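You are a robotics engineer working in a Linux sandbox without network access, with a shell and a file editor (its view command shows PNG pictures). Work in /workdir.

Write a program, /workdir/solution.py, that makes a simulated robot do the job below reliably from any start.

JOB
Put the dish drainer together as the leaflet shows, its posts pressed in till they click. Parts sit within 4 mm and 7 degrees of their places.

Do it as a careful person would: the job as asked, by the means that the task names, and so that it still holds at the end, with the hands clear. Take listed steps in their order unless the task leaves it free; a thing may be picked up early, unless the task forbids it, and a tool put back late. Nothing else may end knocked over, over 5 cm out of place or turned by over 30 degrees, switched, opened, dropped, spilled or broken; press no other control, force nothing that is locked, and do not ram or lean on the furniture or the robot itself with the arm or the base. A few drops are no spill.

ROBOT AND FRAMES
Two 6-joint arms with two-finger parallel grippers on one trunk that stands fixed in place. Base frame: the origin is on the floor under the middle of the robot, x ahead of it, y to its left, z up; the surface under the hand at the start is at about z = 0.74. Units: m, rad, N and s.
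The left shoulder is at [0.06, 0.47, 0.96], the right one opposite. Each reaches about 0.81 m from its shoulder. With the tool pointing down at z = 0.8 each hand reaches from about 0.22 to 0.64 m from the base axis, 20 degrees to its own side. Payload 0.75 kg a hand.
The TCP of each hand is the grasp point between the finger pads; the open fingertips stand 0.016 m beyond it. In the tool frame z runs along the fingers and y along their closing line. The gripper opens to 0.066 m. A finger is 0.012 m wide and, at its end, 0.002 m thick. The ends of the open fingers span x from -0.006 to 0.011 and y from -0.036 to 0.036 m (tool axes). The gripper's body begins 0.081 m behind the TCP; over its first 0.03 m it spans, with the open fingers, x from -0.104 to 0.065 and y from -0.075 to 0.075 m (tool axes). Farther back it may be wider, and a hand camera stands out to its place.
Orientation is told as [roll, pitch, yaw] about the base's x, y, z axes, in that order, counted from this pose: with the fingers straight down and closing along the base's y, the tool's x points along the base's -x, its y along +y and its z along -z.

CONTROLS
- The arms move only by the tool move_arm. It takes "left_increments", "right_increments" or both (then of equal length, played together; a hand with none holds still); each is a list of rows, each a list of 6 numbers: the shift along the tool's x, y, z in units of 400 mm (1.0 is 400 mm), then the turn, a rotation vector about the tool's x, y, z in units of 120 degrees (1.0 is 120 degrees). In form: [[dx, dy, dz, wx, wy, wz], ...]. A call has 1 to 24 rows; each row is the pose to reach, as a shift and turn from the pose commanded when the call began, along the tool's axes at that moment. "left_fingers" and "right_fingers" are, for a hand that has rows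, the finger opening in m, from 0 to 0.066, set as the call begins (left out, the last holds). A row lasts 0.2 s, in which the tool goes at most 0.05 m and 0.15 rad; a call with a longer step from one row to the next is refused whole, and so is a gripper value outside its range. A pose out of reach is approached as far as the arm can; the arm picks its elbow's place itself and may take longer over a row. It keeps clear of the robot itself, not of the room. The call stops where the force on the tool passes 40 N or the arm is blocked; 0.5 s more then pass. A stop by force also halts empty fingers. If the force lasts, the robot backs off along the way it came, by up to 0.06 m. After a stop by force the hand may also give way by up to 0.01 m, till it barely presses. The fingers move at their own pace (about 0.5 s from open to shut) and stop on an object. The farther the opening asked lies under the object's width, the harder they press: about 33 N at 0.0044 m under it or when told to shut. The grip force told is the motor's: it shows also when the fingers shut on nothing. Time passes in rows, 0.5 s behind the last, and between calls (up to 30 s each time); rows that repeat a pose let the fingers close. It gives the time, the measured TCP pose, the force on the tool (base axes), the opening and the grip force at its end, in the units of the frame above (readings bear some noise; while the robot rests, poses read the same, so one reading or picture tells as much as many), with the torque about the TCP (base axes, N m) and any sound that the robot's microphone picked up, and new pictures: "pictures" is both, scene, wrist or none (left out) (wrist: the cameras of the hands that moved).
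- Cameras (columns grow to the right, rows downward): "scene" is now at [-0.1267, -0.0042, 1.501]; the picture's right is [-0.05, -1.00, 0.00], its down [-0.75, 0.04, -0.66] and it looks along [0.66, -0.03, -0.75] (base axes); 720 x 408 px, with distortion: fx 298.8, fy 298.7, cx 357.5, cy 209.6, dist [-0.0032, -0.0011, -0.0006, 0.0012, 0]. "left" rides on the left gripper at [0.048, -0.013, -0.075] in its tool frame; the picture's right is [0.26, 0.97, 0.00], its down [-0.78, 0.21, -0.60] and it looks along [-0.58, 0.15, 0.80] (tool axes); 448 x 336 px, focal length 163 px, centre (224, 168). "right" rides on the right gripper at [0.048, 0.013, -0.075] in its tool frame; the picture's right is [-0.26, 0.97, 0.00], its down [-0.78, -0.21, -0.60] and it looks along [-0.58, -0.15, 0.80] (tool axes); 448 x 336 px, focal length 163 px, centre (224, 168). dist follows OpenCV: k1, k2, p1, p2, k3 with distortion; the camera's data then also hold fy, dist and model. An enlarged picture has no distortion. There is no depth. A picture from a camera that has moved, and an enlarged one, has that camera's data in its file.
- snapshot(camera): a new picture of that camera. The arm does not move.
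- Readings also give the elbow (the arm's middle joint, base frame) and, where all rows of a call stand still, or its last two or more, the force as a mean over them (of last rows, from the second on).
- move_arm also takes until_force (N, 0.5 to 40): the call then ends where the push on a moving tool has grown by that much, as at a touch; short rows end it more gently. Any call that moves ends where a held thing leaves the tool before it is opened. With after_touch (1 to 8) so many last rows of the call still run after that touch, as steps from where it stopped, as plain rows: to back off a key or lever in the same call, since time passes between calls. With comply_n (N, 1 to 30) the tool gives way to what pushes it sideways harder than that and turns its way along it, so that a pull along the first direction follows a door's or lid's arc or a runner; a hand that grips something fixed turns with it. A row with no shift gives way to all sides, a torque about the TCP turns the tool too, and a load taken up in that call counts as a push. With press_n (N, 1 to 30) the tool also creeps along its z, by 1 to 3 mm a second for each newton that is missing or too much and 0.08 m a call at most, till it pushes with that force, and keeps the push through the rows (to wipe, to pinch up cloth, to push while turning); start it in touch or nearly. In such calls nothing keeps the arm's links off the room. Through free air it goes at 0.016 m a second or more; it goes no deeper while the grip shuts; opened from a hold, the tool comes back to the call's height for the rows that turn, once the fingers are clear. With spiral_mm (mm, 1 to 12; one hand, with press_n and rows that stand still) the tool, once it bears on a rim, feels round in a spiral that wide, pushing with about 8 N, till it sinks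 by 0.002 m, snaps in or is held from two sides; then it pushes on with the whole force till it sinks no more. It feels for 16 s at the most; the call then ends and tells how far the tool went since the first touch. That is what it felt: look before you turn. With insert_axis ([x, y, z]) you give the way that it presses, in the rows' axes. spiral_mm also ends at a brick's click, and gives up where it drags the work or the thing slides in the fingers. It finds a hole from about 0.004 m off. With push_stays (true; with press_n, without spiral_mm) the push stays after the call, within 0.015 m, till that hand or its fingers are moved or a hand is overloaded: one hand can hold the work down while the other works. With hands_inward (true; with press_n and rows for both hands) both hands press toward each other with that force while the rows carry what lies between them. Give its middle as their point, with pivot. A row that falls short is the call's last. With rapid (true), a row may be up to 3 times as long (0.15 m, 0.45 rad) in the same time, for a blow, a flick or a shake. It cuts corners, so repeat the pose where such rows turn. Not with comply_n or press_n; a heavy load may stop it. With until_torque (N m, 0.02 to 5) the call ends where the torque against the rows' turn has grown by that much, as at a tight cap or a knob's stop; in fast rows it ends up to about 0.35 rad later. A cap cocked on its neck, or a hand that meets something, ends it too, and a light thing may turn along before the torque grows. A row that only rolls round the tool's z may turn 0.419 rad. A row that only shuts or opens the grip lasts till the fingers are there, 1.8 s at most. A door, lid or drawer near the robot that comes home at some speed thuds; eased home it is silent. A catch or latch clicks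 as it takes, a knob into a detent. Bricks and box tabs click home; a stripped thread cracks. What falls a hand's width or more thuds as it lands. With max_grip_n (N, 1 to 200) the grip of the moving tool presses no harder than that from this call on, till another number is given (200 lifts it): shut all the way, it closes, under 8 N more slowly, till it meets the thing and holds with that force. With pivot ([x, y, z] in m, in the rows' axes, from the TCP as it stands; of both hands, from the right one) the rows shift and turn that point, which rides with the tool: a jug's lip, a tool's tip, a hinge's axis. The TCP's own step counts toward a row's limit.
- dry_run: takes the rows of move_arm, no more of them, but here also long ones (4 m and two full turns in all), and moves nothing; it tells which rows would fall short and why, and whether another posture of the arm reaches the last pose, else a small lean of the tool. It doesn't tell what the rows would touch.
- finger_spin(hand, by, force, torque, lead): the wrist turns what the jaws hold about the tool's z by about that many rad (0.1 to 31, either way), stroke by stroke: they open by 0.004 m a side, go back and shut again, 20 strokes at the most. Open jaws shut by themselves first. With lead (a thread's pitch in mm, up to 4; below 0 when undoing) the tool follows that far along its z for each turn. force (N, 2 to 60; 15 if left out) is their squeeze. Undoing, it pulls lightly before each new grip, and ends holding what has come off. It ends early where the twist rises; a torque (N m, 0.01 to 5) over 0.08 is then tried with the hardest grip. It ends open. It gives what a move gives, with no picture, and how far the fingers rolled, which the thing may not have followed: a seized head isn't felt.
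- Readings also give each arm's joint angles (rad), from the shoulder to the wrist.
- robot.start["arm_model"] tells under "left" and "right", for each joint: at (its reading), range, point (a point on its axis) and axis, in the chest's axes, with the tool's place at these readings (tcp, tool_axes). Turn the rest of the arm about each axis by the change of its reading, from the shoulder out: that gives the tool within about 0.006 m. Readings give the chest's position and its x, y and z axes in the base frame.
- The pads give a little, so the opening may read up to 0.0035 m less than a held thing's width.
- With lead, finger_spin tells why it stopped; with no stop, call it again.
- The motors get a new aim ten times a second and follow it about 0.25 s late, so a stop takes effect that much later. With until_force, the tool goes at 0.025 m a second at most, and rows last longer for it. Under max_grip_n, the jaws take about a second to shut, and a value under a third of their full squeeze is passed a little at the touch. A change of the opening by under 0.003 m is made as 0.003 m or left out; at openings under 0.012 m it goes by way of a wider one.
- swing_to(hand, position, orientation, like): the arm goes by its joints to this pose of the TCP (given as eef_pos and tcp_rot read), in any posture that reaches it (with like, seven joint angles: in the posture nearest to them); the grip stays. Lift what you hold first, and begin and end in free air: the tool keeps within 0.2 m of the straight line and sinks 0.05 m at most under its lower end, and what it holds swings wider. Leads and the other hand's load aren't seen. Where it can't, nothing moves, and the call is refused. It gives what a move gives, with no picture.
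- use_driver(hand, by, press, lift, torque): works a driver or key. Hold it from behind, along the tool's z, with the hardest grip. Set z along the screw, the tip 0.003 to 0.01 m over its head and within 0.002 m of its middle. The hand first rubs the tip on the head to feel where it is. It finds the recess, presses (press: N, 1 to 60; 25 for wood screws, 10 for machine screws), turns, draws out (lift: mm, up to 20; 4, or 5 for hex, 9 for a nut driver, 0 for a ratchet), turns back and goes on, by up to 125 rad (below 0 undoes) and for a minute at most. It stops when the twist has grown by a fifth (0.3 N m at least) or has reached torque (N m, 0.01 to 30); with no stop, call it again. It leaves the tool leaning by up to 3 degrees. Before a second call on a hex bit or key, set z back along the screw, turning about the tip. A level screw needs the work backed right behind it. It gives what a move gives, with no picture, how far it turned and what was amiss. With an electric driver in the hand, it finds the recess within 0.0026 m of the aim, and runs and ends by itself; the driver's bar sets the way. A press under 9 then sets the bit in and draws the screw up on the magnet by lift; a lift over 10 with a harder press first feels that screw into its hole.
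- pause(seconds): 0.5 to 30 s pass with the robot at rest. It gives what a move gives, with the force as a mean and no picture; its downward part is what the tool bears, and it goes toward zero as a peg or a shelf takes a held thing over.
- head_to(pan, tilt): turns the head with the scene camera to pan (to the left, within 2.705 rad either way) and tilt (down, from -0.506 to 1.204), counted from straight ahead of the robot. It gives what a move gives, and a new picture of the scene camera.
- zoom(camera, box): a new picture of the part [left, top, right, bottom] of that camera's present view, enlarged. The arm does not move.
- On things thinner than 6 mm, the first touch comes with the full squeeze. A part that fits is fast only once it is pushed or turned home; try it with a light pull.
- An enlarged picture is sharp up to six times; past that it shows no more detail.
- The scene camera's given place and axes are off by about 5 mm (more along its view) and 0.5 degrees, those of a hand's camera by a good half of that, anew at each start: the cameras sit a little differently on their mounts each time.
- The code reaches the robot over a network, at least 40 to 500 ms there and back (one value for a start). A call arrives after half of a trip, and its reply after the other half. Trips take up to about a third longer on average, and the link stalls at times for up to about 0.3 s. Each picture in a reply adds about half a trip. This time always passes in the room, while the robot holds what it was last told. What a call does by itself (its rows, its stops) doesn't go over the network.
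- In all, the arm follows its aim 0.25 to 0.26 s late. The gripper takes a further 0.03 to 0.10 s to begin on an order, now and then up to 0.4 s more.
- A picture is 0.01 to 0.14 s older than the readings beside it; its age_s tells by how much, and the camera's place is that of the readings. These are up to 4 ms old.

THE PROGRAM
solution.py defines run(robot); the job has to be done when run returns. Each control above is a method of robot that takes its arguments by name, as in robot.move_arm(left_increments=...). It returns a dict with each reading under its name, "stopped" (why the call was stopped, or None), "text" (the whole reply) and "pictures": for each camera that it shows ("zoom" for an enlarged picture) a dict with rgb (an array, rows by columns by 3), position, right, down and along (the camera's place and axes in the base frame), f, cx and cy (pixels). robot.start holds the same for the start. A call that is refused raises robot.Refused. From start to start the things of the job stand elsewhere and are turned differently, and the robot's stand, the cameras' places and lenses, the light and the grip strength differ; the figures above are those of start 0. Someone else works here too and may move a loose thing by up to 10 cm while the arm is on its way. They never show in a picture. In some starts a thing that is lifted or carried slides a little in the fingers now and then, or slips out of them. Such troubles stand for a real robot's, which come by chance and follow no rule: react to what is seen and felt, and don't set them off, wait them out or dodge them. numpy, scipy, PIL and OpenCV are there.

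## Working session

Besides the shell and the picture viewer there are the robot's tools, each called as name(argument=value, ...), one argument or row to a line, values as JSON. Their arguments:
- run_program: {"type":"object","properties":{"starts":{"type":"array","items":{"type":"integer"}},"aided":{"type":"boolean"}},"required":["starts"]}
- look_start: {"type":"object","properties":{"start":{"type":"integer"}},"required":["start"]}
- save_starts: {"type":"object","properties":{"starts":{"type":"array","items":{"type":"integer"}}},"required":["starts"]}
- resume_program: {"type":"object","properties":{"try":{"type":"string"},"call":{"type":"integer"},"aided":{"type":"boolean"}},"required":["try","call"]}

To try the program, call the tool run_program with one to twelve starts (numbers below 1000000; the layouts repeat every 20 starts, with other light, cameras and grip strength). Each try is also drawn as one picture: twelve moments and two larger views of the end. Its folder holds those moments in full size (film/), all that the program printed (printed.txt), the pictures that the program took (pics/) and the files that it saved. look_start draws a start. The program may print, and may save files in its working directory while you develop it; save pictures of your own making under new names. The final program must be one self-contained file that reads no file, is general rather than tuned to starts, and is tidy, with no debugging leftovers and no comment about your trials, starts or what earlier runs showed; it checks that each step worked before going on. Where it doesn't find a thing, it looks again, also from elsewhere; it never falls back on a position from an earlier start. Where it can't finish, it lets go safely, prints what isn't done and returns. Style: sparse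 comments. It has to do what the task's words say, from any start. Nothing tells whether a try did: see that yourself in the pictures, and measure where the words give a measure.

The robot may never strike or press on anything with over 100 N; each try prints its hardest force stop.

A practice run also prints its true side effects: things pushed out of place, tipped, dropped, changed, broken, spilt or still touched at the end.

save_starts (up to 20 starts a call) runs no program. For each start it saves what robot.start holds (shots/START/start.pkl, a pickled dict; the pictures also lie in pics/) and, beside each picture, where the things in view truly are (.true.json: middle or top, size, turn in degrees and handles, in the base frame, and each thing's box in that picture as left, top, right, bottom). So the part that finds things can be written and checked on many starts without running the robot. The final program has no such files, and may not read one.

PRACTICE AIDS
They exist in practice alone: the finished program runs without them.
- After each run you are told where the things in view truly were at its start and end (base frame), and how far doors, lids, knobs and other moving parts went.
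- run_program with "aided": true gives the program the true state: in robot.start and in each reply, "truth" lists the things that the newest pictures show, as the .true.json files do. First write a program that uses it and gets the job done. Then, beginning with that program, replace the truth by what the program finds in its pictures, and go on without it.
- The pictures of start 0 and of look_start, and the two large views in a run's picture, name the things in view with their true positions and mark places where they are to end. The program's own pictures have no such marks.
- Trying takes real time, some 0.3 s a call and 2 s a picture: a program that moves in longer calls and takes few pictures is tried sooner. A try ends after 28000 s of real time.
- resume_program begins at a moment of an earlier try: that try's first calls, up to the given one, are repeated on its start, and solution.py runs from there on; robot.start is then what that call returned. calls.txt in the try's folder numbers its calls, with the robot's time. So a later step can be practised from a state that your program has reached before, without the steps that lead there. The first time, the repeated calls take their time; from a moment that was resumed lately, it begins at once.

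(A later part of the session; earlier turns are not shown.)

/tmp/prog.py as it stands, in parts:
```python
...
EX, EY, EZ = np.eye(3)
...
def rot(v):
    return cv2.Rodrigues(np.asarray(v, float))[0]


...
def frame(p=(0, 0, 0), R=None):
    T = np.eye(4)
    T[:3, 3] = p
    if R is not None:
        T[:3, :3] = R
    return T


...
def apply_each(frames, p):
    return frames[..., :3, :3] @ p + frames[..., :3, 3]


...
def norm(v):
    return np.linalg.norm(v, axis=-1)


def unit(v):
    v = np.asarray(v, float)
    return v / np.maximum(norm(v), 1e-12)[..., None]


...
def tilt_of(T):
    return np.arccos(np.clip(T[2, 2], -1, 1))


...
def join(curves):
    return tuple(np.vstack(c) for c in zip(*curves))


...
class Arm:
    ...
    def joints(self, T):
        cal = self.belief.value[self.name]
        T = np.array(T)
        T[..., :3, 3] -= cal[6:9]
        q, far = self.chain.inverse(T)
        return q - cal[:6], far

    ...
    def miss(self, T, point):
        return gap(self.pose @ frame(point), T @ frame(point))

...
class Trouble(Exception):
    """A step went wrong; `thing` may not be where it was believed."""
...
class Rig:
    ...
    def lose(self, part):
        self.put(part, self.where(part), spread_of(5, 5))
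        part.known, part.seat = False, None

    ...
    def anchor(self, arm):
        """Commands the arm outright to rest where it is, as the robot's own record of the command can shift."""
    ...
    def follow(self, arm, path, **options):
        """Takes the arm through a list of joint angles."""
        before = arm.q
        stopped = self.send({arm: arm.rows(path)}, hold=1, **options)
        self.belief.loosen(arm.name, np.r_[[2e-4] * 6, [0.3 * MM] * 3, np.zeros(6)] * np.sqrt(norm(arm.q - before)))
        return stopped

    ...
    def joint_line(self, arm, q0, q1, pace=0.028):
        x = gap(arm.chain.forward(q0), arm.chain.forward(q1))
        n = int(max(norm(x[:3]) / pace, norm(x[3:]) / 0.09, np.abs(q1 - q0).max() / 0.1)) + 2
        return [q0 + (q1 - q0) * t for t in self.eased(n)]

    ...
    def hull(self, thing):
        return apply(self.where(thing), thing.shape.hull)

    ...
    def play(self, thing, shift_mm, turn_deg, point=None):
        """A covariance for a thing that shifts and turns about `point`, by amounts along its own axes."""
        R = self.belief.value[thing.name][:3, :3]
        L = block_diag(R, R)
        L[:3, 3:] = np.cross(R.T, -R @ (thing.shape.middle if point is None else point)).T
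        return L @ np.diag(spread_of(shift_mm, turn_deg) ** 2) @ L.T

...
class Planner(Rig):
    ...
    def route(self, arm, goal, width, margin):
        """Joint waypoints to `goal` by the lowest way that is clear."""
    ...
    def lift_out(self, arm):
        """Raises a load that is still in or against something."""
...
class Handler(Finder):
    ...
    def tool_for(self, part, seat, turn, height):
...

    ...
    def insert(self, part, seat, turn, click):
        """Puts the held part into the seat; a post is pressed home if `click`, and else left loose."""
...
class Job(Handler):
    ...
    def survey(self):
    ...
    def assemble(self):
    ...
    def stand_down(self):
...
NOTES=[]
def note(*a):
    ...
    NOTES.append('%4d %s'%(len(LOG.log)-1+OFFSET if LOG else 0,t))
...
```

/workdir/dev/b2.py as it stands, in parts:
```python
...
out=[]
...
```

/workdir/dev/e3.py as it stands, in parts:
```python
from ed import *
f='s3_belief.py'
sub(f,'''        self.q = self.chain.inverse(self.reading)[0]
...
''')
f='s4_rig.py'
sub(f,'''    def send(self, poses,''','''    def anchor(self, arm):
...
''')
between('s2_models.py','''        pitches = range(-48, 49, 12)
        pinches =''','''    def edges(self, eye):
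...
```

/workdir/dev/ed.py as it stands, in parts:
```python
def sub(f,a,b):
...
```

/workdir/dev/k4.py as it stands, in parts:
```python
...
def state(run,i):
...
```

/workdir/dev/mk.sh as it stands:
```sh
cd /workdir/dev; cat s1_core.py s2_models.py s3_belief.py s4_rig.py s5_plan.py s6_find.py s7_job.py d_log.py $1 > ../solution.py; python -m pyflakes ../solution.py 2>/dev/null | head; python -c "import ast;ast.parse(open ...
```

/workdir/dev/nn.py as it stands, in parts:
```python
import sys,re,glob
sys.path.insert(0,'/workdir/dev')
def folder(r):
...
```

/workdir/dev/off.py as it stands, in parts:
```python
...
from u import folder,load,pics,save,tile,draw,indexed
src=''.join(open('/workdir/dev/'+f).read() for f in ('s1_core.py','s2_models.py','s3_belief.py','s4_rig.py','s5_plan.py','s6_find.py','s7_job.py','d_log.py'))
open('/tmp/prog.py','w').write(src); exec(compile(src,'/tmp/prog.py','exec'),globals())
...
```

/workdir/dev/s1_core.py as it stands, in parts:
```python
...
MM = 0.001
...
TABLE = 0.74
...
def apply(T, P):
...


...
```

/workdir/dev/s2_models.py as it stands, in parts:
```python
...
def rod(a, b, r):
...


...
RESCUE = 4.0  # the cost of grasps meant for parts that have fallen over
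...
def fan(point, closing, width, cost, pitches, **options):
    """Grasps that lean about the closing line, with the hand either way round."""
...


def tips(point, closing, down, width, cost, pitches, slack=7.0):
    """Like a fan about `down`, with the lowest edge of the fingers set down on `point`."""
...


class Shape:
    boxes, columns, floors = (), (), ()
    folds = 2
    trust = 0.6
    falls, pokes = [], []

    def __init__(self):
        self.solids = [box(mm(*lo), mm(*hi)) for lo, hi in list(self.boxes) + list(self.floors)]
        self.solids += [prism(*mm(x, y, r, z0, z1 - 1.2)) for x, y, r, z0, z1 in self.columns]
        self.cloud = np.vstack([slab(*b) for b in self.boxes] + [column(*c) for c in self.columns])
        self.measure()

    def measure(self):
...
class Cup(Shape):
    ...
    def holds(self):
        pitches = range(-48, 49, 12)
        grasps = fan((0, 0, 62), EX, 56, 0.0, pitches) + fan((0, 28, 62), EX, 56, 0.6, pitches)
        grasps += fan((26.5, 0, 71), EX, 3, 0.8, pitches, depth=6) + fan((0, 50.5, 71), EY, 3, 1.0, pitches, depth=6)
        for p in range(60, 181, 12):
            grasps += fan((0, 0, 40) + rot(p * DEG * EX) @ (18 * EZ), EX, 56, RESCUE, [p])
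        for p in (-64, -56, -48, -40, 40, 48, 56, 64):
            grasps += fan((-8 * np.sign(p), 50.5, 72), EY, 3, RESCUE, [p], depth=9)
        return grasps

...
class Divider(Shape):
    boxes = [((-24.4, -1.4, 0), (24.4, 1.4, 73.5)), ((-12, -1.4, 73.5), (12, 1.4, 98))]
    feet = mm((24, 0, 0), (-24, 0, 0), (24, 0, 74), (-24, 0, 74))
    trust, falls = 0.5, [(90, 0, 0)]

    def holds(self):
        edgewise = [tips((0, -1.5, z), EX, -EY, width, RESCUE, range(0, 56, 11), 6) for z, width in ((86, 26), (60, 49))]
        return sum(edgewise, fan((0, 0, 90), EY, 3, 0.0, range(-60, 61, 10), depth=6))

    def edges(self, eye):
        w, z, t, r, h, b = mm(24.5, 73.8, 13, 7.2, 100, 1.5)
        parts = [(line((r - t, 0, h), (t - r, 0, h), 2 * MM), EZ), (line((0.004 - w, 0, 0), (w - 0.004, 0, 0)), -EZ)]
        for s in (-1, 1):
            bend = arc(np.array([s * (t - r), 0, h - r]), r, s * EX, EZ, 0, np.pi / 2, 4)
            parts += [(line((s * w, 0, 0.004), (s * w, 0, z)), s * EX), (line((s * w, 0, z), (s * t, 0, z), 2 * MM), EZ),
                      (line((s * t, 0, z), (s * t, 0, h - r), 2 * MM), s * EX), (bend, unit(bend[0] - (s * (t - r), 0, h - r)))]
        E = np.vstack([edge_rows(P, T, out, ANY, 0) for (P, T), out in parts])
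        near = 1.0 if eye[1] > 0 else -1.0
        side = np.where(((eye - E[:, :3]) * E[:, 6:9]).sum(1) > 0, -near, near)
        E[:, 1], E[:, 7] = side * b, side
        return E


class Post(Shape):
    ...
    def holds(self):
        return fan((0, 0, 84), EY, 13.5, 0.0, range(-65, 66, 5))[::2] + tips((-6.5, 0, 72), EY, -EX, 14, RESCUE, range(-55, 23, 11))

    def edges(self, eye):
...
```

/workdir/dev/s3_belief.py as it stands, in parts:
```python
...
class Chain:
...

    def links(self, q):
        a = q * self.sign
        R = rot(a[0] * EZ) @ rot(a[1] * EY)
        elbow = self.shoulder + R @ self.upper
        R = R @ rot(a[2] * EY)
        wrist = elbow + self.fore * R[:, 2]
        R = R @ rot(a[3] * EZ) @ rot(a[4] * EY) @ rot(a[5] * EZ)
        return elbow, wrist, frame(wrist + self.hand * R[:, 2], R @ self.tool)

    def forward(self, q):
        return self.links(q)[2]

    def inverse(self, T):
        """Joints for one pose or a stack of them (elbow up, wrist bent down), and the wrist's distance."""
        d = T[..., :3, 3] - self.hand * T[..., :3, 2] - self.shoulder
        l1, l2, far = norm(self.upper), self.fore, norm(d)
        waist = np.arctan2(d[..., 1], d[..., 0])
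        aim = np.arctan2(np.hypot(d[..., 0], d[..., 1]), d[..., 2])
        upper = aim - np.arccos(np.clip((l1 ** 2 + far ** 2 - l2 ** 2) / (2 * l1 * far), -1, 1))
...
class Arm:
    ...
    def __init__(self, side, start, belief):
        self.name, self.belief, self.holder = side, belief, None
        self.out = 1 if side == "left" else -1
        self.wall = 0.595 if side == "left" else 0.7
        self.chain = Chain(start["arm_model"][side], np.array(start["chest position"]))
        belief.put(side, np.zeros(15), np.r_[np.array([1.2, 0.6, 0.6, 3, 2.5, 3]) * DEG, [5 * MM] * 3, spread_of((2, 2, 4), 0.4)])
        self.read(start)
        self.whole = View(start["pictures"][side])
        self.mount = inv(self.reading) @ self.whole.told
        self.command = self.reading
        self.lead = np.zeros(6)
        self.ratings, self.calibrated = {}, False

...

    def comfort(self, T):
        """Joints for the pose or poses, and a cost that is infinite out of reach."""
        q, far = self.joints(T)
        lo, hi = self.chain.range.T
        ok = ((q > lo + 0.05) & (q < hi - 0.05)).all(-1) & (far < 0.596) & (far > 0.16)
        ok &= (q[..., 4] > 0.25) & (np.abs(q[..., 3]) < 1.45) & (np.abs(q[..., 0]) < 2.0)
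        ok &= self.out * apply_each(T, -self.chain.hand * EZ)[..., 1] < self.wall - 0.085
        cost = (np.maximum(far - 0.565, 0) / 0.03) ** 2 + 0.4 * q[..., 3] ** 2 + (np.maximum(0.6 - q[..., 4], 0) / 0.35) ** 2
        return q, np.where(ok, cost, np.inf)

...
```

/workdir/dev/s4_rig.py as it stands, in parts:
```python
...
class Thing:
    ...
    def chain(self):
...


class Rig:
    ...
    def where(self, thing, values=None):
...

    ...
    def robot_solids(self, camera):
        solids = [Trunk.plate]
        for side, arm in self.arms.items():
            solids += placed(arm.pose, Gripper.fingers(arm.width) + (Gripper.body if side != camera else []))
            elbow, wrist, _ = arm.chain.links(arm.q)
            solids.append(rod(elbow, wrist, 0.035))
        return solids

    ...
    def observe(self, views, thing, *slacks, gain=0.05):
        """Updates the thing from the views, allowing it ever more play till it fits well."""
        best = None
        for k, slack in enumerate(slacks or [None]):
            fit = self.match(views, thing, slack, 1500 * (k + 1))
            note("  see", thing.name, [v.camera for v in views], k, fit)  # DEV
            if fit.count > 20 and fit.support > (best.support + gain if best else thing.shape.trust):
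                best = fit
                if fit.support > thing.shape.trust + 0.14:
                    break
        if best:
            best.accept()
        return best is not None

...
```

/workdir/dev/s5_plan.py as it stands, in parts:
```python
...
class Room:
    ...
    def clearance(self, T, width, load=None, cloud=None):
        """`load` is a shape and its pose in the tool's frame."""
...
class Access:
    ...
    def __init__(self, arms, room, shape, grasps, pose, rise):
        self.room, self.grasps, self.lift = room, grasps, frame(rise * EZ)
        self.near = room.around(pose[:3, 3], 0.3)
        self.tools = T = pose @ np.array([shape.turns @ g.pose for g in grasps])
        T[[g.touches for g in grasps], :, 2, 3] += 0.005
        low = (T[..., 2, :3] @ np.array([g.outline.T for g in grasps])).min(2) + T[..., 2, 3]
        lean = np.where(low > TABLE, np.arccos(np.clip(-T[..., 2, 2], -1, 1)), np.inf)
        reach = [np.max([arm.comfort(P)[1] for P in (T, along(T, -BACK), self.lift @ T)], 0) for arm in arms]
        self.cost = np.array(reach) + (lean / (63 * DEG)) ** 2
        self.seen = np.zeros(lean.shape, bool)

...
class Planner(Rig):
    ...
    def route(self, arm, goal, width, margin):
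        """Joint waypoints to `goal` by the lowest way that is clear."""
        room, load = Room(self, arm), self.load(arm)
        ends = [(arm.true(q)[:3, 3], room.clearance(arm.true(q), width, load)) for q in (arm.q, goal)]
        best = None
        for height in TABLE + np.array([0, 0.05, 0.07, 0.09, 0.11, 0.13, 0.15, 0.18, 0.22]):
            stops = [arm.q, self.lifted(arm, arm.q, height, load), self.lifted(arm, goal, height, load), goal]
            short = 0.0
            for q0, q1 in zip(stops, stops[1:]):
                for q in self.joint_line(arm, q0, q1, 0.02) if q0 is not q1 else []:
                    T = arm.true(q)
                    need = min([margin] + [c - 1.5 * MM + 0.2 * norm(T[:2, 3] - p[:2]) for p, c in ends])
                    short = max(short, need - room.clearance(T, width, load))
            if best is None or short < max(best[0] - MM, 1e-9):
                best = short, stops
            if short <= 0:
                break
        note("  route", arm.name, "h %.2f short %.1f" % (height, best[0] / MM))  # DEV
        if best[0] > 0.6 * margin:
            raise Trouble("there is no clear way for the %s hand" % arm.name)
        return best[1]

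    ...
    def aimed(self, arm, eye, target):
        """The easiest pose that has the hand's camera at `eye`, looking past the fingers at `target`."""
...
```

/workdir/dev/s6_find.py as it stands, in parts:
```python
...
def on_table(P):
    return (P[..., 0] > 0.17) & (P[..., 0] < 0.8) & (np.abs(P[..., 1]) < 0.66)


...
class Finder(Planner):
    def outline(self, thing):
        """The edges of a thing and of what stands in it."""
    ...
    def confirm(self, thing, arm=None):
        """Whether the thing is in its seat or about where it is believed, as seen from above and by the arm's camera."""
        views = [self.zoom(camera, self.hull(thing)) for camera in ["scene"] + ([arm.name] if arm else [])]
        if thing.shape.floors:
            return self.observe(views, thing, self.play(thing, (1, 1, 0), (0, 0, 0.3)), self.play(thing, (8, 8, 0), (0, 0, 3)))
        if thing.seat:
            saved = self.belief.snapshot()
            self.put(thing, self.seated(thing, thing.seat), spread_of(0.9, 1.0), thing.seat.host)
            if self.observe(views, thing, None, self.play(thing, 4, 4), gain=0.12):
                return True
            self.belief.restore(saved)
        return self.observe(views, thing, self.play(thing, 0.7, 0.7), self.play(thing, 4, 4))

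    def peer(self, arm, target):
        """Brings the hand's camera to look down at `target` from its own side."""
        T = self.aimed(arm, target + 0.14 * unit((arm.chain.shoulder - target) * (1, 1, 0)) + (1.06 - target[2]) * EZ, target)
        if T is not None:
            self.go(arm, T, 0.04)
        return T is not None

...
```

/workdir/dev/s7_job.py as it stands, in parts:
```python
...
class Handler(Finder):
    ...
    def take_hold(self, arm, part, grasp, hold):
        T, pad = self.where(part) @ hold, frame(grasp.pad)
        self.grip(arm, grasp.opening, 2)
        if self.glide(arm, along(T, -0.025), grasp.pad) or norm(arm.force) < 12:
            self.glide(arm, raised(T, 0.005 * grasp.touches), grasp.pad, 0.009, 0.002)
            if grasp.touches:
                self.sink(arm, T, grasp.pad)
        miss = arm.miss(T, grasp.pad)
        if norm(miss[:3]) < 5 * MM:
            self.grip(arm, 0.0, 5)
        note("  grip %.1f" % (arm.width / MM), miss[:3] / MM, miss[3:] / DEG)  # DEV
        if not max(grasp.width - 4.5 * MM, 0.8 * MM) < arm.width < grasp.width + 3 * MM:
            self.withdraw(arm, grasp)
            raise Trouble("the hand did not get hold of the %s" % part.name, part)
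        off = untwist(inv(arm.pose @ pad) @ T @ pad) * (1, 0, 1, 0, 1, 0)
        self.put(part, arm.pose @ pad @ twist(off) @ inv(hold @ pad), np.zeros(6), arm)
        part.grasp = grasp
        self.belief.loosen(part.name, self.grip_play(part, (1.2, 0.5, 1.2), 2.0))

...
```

```bash
cd /workdir/dev; cat > /tmp/e1.py <<'EOF'
import sys; sys.path.insert(0,'/workdir/dev')
from ed import *
# A
sub('s3_belief.py','''    def links(self, q):
        a = q * self.sign
        R = rot(a[0] * EZ) @ rot(a[1] * EY)
        elbow = self.shoulder + R @ self.upper
        R = R @ rot(a[2] * EY)
        wrist = elbow + self.fore * R[:, 2]
        R = R @ rot(a[3] * EZ) @ rot(a[4] * EY) @ rot(a[5] * EZ)
        return elbow, wrist, frame(wrist + self.hand * R[:, 2], R @ self.tool)

    def forward(self, q):
        return self.links(q)[2]
''','''    def links(self, q):
        """The elbow and the wrist for one set of joints or a stack of them."""
        waist, upper, fore = np.moveaxis(q * self.sign, -1, 0)[:3]

        def link(lean):
            return np.stack([np.sin(lean) * np.cos(waist), np.sin(lean) * np.sin(waist), np.cos(lean)], -1)
        elbow = self.shoulder + norm(self.upper) * link(upper + np.arctan2(self.upper[0], self.upper[2]))
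        return elbow, elbow + self.fore * link(upper + fore)

    def forward(self, q):
        a = q * self.sign
        R = rot(a[0] * EZ) @ rot(a[1] * EY)
        elbow = self.shoulder + R @ self.upper
        R = R @ rot(a[2] * EY)
        wrist = elbow + self.fore * R[:, 2]
        R = R @ rot(a[3] * EZ) @ rot(a[4] * EY) @ rot(a[5] * EZ)
        return frame(wrist + self.hand * R[:, 2], R @ self.tool)
''')
sub('s4_rig.py','elbow, wrist, _ = arm.chain.links(arm.q)\n            solids.append(rod(elbow, wrist, 0.035))','solids.append(rod(*arm.chain.links(arm.q), 0.035))')
sub('s3_belief.py','''    def comfort(self, T):''','''    def leeway(self, q):
        """How much nearer the elbow and the wrist may come to the wall and its sill, and the elbow to what is behind."""
        elbow, wrist = self.chain.links(q)
        side = np.maximum(self.out * elbow[..., 1] + 0.11, self.out * wrist[..., 1] + np.where(wrist[..., 2] > 1.15, 0.11, 0.085))
        return np.minimum(self.wall - side, elbow[..., 0] - self.chain.shoulder[0] + 0.05)

    def comfort(self, T):''')
sub('s3_belief.py',''' & (np.abs(q[..., 0]) < 2.0)
        ok &= self.out * apply_each(T, -self.chain.hand * EZ)[..., 1] < self.wall - 0.085
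''',''' & (np.abs(q[..., 0]) < 2.0) & (self.leeway(q) > 0)
''')
sub('s3_belief.py','0.595 if side == "left" else 0.7','0.595 if side == "left" else 0.8')
sub('s5_plan.py','''        best = None
        for height in''','''        best, leeway = None, min(arm.leeway(arm.q), arm.leeway(goal), 0) - 0.008
        for height in''')
sub('s5_plan.py','short = max(short, need - room.clearance(T, width, load))','short = max(short, need - room.clearance(T, width, load), 2 * (leeway - arm.leeway(q)))')
sub('s6_find.py','''        T = self.aimed(arm, target + 0.14 * unit((arm.chain.shoulder - target) * (1, 1, 0)) + (1.06 - target[2]) * EZ, target)
''','''        inward = (arm.chain.shoulder - target) * (1, 1, 0)
        T = self.aimed(arm, target + np.clip(norm(inward) - 0.3, -0.04, 0.14) * unit(inward) + (1.06 - target[2]) * EZ, target)
''')
sub('s6_find.py','(P[..., 0] < 0.8) & (np.abs(P[..., 1]) < 0.66)','(P[..., 0] < 0.75) & (np.abs(P[..., 1]) < 0.62)')
# B
sub('s2_models.py','''        for p in (-64, -56, -48, -40, 40, 48, 56, 64):
            grasps += fan((-8 * np.sign(p), 50.5, 72), EY, 3, RESCUE, [p], depth=9)
''','''        for p in (-47, -42, -37, -32, 32, 37, 42, 47):
            grasps += fan((-12 * np.sign(p), 50.5, 40.5 + 0.79 * abs(p)), EY, 3, RESCUE, [p], depth=10)
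''')
# C
sub('s2_models.py','for z, width in ((86, 26), (60, 49))]','for z, width in ((86, 26), (60, 49), (40, 49), (20, 49))]')
sub('s2_models.py','''        return fan((0, 0, 84), EY, 13.5, 0.0, range(-65, 66, 5))[::2] + tips((-6.5, 0, 72), EY, -EX, 14, RESCUE, range(-55, 23, 11))
''','''        lying = [tips((-6.5, 0, z), EY, -EX, 14, RESCUE + cost, range(-55, 23, 11), 5.5) for z, cost in ((72, 0.0), (45, 0.5))]
        return sum(lying, fan((0, 0, 84), EY, 13.5, 0.0, range(-65, 66, 5))[::2])
''')
EOF
python /tmp/e1.py; grep -n "apply_each" s?_*.py; python k4.py "035:4:61:cutlery cup"; python nn.py 035:4 | grep -n -E "DROP|FAILED|OK|FOUND" ; python nn.py 035:1 | grep -E "DROP|FAILED|OK |FOUND"; python nn.py 035:2 | grep -E "DROP|FAILED|OK |FOUND";python nn.py 035:13 | grep -E "DROP|FAILED|OK |FOUND"
```

```text
s1_core.py:48:def apply_each(frames, p):
cutlery cup at [ 0.35 -0.51  0.77] z axis [0.56 0.83 0.01] reachable 10
   clear 5.4 108 1 [ inf 5.16] [ inf 5.96] lean 42
   clear 5.4 106 1 [ inf 5.28] [ inf 6.11] lean 47
   clear 5.3 95 0 [ inf 5.12] [ inf 5.97] lean 42
   clear 5.3 97 0 [ inf 5.24] [ inf 6.12] lean 47
   clear 1.6 99 0 [ inf 5.37] [ inf 8.79] lean 52
53:48 DROP cutlery cup [0.4 -0.4 0.9] 9/46
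84:58 FOUND cutlery cup [353.1 -513.1 765.3] tilt 89 False
117:96 FAILED cutlery cup no hand can bring the cutlery cup to its place
126:111 DROP sponge dish [0.5 -0.3 0.9] 5/24
160:122 FOUND sponge dish [448.0 -291.6 760.5] tilt 0 False
194:173 OK sponge dish
215:204 DROP post 1 [0.6 -0.2 0.9] 24/61
247:215 FOUND post 1 [576.0 -156.0 748.7] tilt 91 False
279:246 FAILED post 1 no hand can bring the post 1 to its place
300:274 DROP hoop 1 [0.5 0.2 0.9] 10/45
1134:561 FAILED hoop 1 the left hand was stopped on its way
52 DROP cutlery cup [0.4 -0.2 0.9] 12/22
62 FOUND cutlery cup [390.4 -117.7 800.5] tilt 0 False
115 OK cutlery cup
130 DROP sponge dish [0.4 -0.0 0.9] 17/22
141 OK sponge dish
169 DROP post 1 [0.5 -0.2 0.9] 3/22
184 FOUND post 1 [638.1 -170.0 747.7] tilt 92 False
210 FAILED post 1 no hand can bring the post 1 to its place
324 FOUND divider 2 [680.3 638.8 738.3] tilt 86 False
356 FAILED divider 2 no hand can bring the divider 2 to its place
385 DROP hoop 1 [0.4 0.2 0.9] 3/10
404 FOUND hoop 1 [423.0 165.5 757.4] tilt 108 False
559 OK hoop 1
49 DROP cutlery cup [0.3 -0.3 0.9] 5/29
145 FOUND cutlery cup [226.5 -277.1 766.2] tilt 89 False
169 FAILED cutlery cup no hand can bring the cutlery cup to its place
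187 DROP sponge dish [0.4 -0.1 0.9] 38/52
199 FOUND sponge dish [387.2 -97.2 777.2] tilt 1 False
249 OK sponge dish
276 DROP post 1 [0.5 -0.1 0.8] 7/12
287 FOUND post 1 [441.7 -37.8 759.2] tilt 91 False
340 FAILED post 1 no hand can bring the post 1 to its place
369 DROP hoop 1 [0.4 0.2 0.9] 14/44
380 FOUND hoop 1 [410.1 242.2 749.6] tilt 90 False
511 OK hoop 1
49 DROP cutlery cup [0.4 -0.2 0.9] 18/32
59 FOUND cutlery cup [355.8 -190.0 782.9] tilt 11 False
126 OK cutlery cup
155 DROP sponge dish [0.4 -0.3 0.9] 6/24
165 FOUND sponge dish [414.3 -347.7 760.3] tilt 0 False
214 OK sponge dish
244 DROP post 1 [0.5 -0.1 0.8] 9/13
351 FOUND post 1 [514.7 -103.1 765.5] tilt 83 False
408 OK post 1
440 FOUND divider 2 [365.3 -204.3 747.9] tilt 83 False
466 FAILED divider 2 no hand can bring the divider 2 to its place
493 DROP hoop 1 [0.4 0.2 0.9] 21/45
503 FOUND hoop 1 [488.0 193.4 758.5] tilt 83 False
585 FAILED hoop 1 the hoop 1 cannot be brought to its place
```

```bash
cd /workdir/dev; cat > /tmp/e2.py <<'EOF'
import sys; sys.path.insert(0,'/workdir/dev')
from ed import *
sub('s1_core.py','''def apply_each(frames, p):
    return frames[..., :3, :3] @ p + frames[..., :3, 3]


''','')
sub('s2_models.py','''    trust = 0.6
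''','''    trust, stray = 0.6, 4
''')
sub('s2_models.py','trust, falls = 0.5, [(90, 0, 0)]','trust, stray, falls = 0.5, (15, 3, 3), [(90, 0, 0)]')
sub('s6_find.py','None, self.play(thing, 4, 4), gain=0.12','None, self.play(thing, thing.shape.stray, 4), gain=0.12')
sub('s7_job.py','if norm(miss[:3]) < 5 * MM:','if norm(miss[:3] * (1, 1, 0.5 if grasp.touches else 1)) < 5 * MM:')
sub('s5_plan.py','''        T[[g.touches for g in grasps], :, 2, 3] += 0.005
        low = (T[..., 2, :3] @ np.array([g.outline.T for g in grasps])).min(2) + T[..., 2, 3]
        lean = np.where(low > TABLE, np''','''        low = (T[..., 2, :3] @ np.array([g.outline.T for g in grasps])).min(2) + T[..., 2, 3]
        ease = np.array([[g.touches] for g in grasps]) * (0.005 + np.maximum(apply(pose, shape.hull)[:, 2].min() - low, 0))
        T[..., 2, 3] += ease
        lean = np.where(low + ease > TABLE, np''')
EOF
python /tmp/e2.py; sh mk.sh; (python b2.py 0 1 2 3 4 5 6 7 8 9 > /tmp/b2_a.txt) & (python b2.py 10 11 12 13 14 15 16 17 18 19 > /tmp/b2_b.txt); wait; cat /tmp/b2_a.txt /tmp/b2_b.txt | sed 's/ [0-9]*s$//' > /tmp/n.txt; cat /tmp/b2_old_a.txt /tmp/b2_old_b.txt | sed 's/ [0-9]*s$//' > /tmp/o.txt; diff /tmp/o.txt /tmp/n.txt
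```

```text
(no output)
```

```bash
cd /workdir/dev; cat /tmp/n.txt | head -3; python k4.py "035:2:150:cutlery cup" "035:4:220:post 1" "035:1:190:post 1" "035:2:292:post 1" "035:13:445:divider 2"
```

```text
0  h:L10 h:L30 h:L10 h:L10 h:L10 h:L10 s:R6w c:R12 d:R20 d:R10 p:R40>b p:L40 p:R40>b p:L40 p:R40 p:R25
1  h:L10 h:L30 h:L30 h:L30 h:L10 h:L10 s:R0w c:R0 d:R0 d:R0 p:R20>b p:L25 p:R40 p:R20 p:R5
2  h:L10 h:L30 h:L30 h:L10 h:L10 h:L10 s:R0w c:R0 d:R0 d:R0 p:R50 p:R30 p:R15 p:R0
cutlery cup at [ 0.23 -0.28  0.77] z axis [ 0.96 -0.29  0.01] reachable 12
   clear 6.2 108 1 [inf 5.1] [ inf 5.57] lean 42
   clear 6.2 106 1 [ inf 5.21] [ inf 5.71] lean 47
   clear 2.5 104 1 [ inf 5.34] [ inf 8.01] lean 52
   clear -0.3 66 1 [ inf 2.43] [inf inf] lean 65
   clear -3.7 102 1 [ inf 5.48] [inf inf] lean 57
post 1 at [ 0.58 -0.16  0.75] z axis [-1.   -0.02 -0.02] reachable 140
   clear 1.2 35 17 [ inf 6.76] [inf inf] lean 15
   clear 1.2 54 16 [ inf 4.84] [inf inf] lean 19
   clear 1.2 31 17 [ inf 7.58] [inf inf] lean 35
   clear 1.1 33 17 [ inf 6.86] [inf inf] lean 25
   clear 0.7 52 17 [ inf 4.56] [inf inf] lean 15
post 1 at [ 0.64 -0.17  0.75] z axis [-0.16  0.99 -0.03] reachable 50
   clear -10.0 57 14 [ inf 9.22] [inf inf] lean 44
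   clear -10.6 57 15 [ inf 7.77] [inf inf] lean 36
   clear -12.4 58 15 [ inf 5.06] [inf inf] lean 36
   clear -14.0 58 16 [ inf 4.78] [inf inf] lean 28
   clear -18.3 55 15 [ inf 7.56] [inf inf] lean 31
post 1 at [ 0.44 -0.04  0.76] z axis [-0.17  0.98 -0.02] reachable 205
   clear 5.0 27 22 [8.76  inf] [9.77  inf] lean 70
   clear 4.7 43 22 [6.54  inf] [9.77  inf] lean 70
   clear 4.2 31 20 [7.77  inf] [9.23  inf] lean 45
   clear 4.1 32 20 [4.93  inf] [6.42  inf] lean 45
   clear 3.9 45 20 [6.3 inf] [7.91  inf] lean 53
divider 2 at [ 0.37 -0.2   0.75] z axis [ 0.23 -0.96  0.13] reachable 46
   clear 6.7 53 0 [ inf 4.02] [ inf 4.33] lean 5
   clear 6.6 52 0 [ inf 4.02] [ inf 4.38] lean 5
   clear 4.3 66 0 [ inf 4.13] [ inf 5.52] lean 15
   clear 4.2 67 0 [ inf 4.43] [ inf 5.84] lean 15
   clear 4.2 65 0 [ inf 4.32] [ inf 5.76] lean 5
```

```bash
cd /workdir; ls runs/035_start2 | head -20; ls runs/035_start2/film; cat dev/k5.py dev/k6.py
```

```text
calls.txt
film
film.png
log.pkl
notes.txt
pics
printed.txt
solution.py
state_146.pkl
state_153.pkl
state_160.pkl
state_167.pkl
state_169.pkl
state_182.pkl
state_199.pkl
state_212.pkl
state_249.pkl
state_273.pkl
state_287.pkl
state_315.pkl
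00_0s.png
01_29s.png
02_68s.png
03_96s.png
04_121s.png
05_209s.png
06_351s.png
07_490s.png
08_655s.png
09_808s.png
10_1056s.png
11_1241s.png
from off import *
for run in sorted(glob.glob('/workdir/runs/03[1345]_*')):
    try: L=pickle.load(open(run+'/log.pkl','rb'))
    except Exception: continue
    a=Job(Fake({**L[0][2]})).arms['left']; W=[]
    for n,k,r,_ in L:
        if 'left_eef_pos' in r: a.read(r); W.append(a.chain.links(a.q)[1])
    W=np.array(W); print(run[-12:],' '.join('%.3f'%W[W[:,2]>z,1].max() for z in (0.9,1.1,1.15,1.2)),end=' | ')
from off import *
for run in sorted(glob.glob('/workdir/runs/0[23]*_*')):
    try: L=pickle.load(open(run+'/log.pkl','rb'))
    except Exception: continue
    for i,(n,k,r,v) in enumerate(L):
        if 'left the tool' in str(r.get('stopped')):
            s='left' if 'left hand' in r['stopped'] else 'right'
            j=max(m for m in range(i) if L[m][1].get(s+'_fingers')==0.0)
            print(run[-12:],i,[t for t,(h,_) in v[1].items() if h==s],r['stopped'][:20],'since grip %.1f s'%(r['clock']-L[j][2]['clock']),np.array(r[s+'_eef_pos'])-L[j][2][s+'_eef_pos'],'w %.1f'%(L[j][2][s+'_grip_width']*1e3))
```

```bash
cd /workdir/dev; cat > k7.py <<'EOF'
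from k4 import *
import b2
for a in sys.argv[1:]:
    r,s,i,name=a.split(':'); g=state(r+':'+s,int(i)); part=g.by[name]; g.__class__=b2.J; b2.out.clear(); NOTES.clear()
    z=g.zoom; del g.zoom
    for arm in g.arms.values(): arm.wall=max(arm.wall,0.8) if arm.name=='right' else arm.wall
    g.zoom=lambda *a: z()
    t=time.time()
    try: g.assemble()
    except Trouble as e: b2.out.append(' !!'+str(e))
    print(a,''.join(b2.out),'%.0fs'%(time.time()-t)); print('\n'.join(n for n in NOTES if 'plan' in n)[:900])
EOF
python k7.py "035:4:61:cutlery cup" "035:2:150:cutlery cup" "035:2:292:post 1" "035:13:445:divider 2" "035:13:510:hoop 1"
```

```text
035:4:61:cutlery cup  c:R47w>[ 0.38 -0.5 ] c:R0 1s
  plan ['7.5 right 106', '0.0 right 8']
  plan ['1.9 right 110', '0.0 right 8']
  plan ['0.0 right 8']
  plan ['0.0 right 110']
035:2:150:cutlery cup  c:R47w 1s
  plan ['6.1 right 106']
  plan ['6.1 right 106']
  plan ['0.8 right 110']
035:2:292:post 1  p:L45>b!R20 1s
  plan ['6.8 left 32']
  plan ['6.8 left 32']
  plan ['1.3 left 59']
035:13:445:divider 2  d:R5>[ 0.27 -0.2 ] d:R44 2s
  plan ['13.1 right 53', '6.4 right 34']
  plan ['8.9 right 74', '6.4 right 34']
  plan ['6.4 right 34']
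  plan ['6.4 right 34']
  plan ['1.2 right 74']
035:13:510:hoop 1  h:L26>h h:L10 1s
  plan ['11.8 left 78', '0.1 left 11']
  plan ['3.1 left 104', '0.1 left 11']
  plan ['0.1 left 11']
  plan ['0.0 left 104']
```

```bash
cd /workdir/dev; cat > x8.py <<'EOF'
def drop(job, part, stop, turn, rng):
    arm=part.holder
    T=job.tool_for(part,stop,turn,stop.depth+0.018)
    job.lift_out(arm)
    stops=job.route(arm,arm.joints(T)[0],arm.width,0.022)
    path=[q for q0,q1 in zip(stops,stops[1:]) if q0 is not q1 for q in job.joint_line(arm,q0,q1)]
    k=max(1,int(rng.uniform(0.15,0.45)*len(path)))
    job.follow(arm,path[:k]); at=job.hull(part).mean(0); job.lose(part)
    job.follow(arm,path[k:k+2],width=min(part.grasp.width+0.02,0.066)); job.anchor(arm)
    note('DROP',part.name,at,'%d/%d'%(k,len(path)))
    raise Trouble('dropped',part)
def main(job):
    if not RESUME:
        job.rng=np.random.default_rng(int(1e4*abs(job.robot.start['right_eef_pos'][0]+job.robot.start['left_eef_pos'][1])))
        job.survey(); job.all=list(job.steps); job.order=[2,4]; job.drops=3
    insert=Job.insert
    def wrapped(self,part,seat,turn,click):
        if part is self.cup and self.drops and part.grasp.cost<2:
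            self.drops-=1; drop(self,part,seat,turn,self.rng)
        insert(self,part,seat,turn,False)
    Job.insert=wrapped
    recover=Job.recover
    def rec(self,thing):
        recover(self,thing)
        if thing is self.cup and tilt_of(self.where(thing))>0.6: self.drops=0
    Job.recover=rec
    first=bool(RESUME)
    while job.order:
        if not first:
            parts,seats=job.all[job.order[0]]
            part=min(parts,key=lambda p:norm(job.where(p)[:3,3]-job.where(job.base)[:3,3]))
            seat=seats[job.rng.integers(len(seats))]
            job.steps=[([part],[seat])]; job.places={part:[seat]}
        first=False
        try: job.assemble(); note('OK',job.steps[0][0][0].name)
        except Trouble as e:
            note('FAILED',job.steps[0][0][0].name,e); job.stand_down()
            job.things=[t for t in job.things if t.known]
        job.order.pop(0)
EOF
sh mk.sh x8.py
```

```text
(no output)
```

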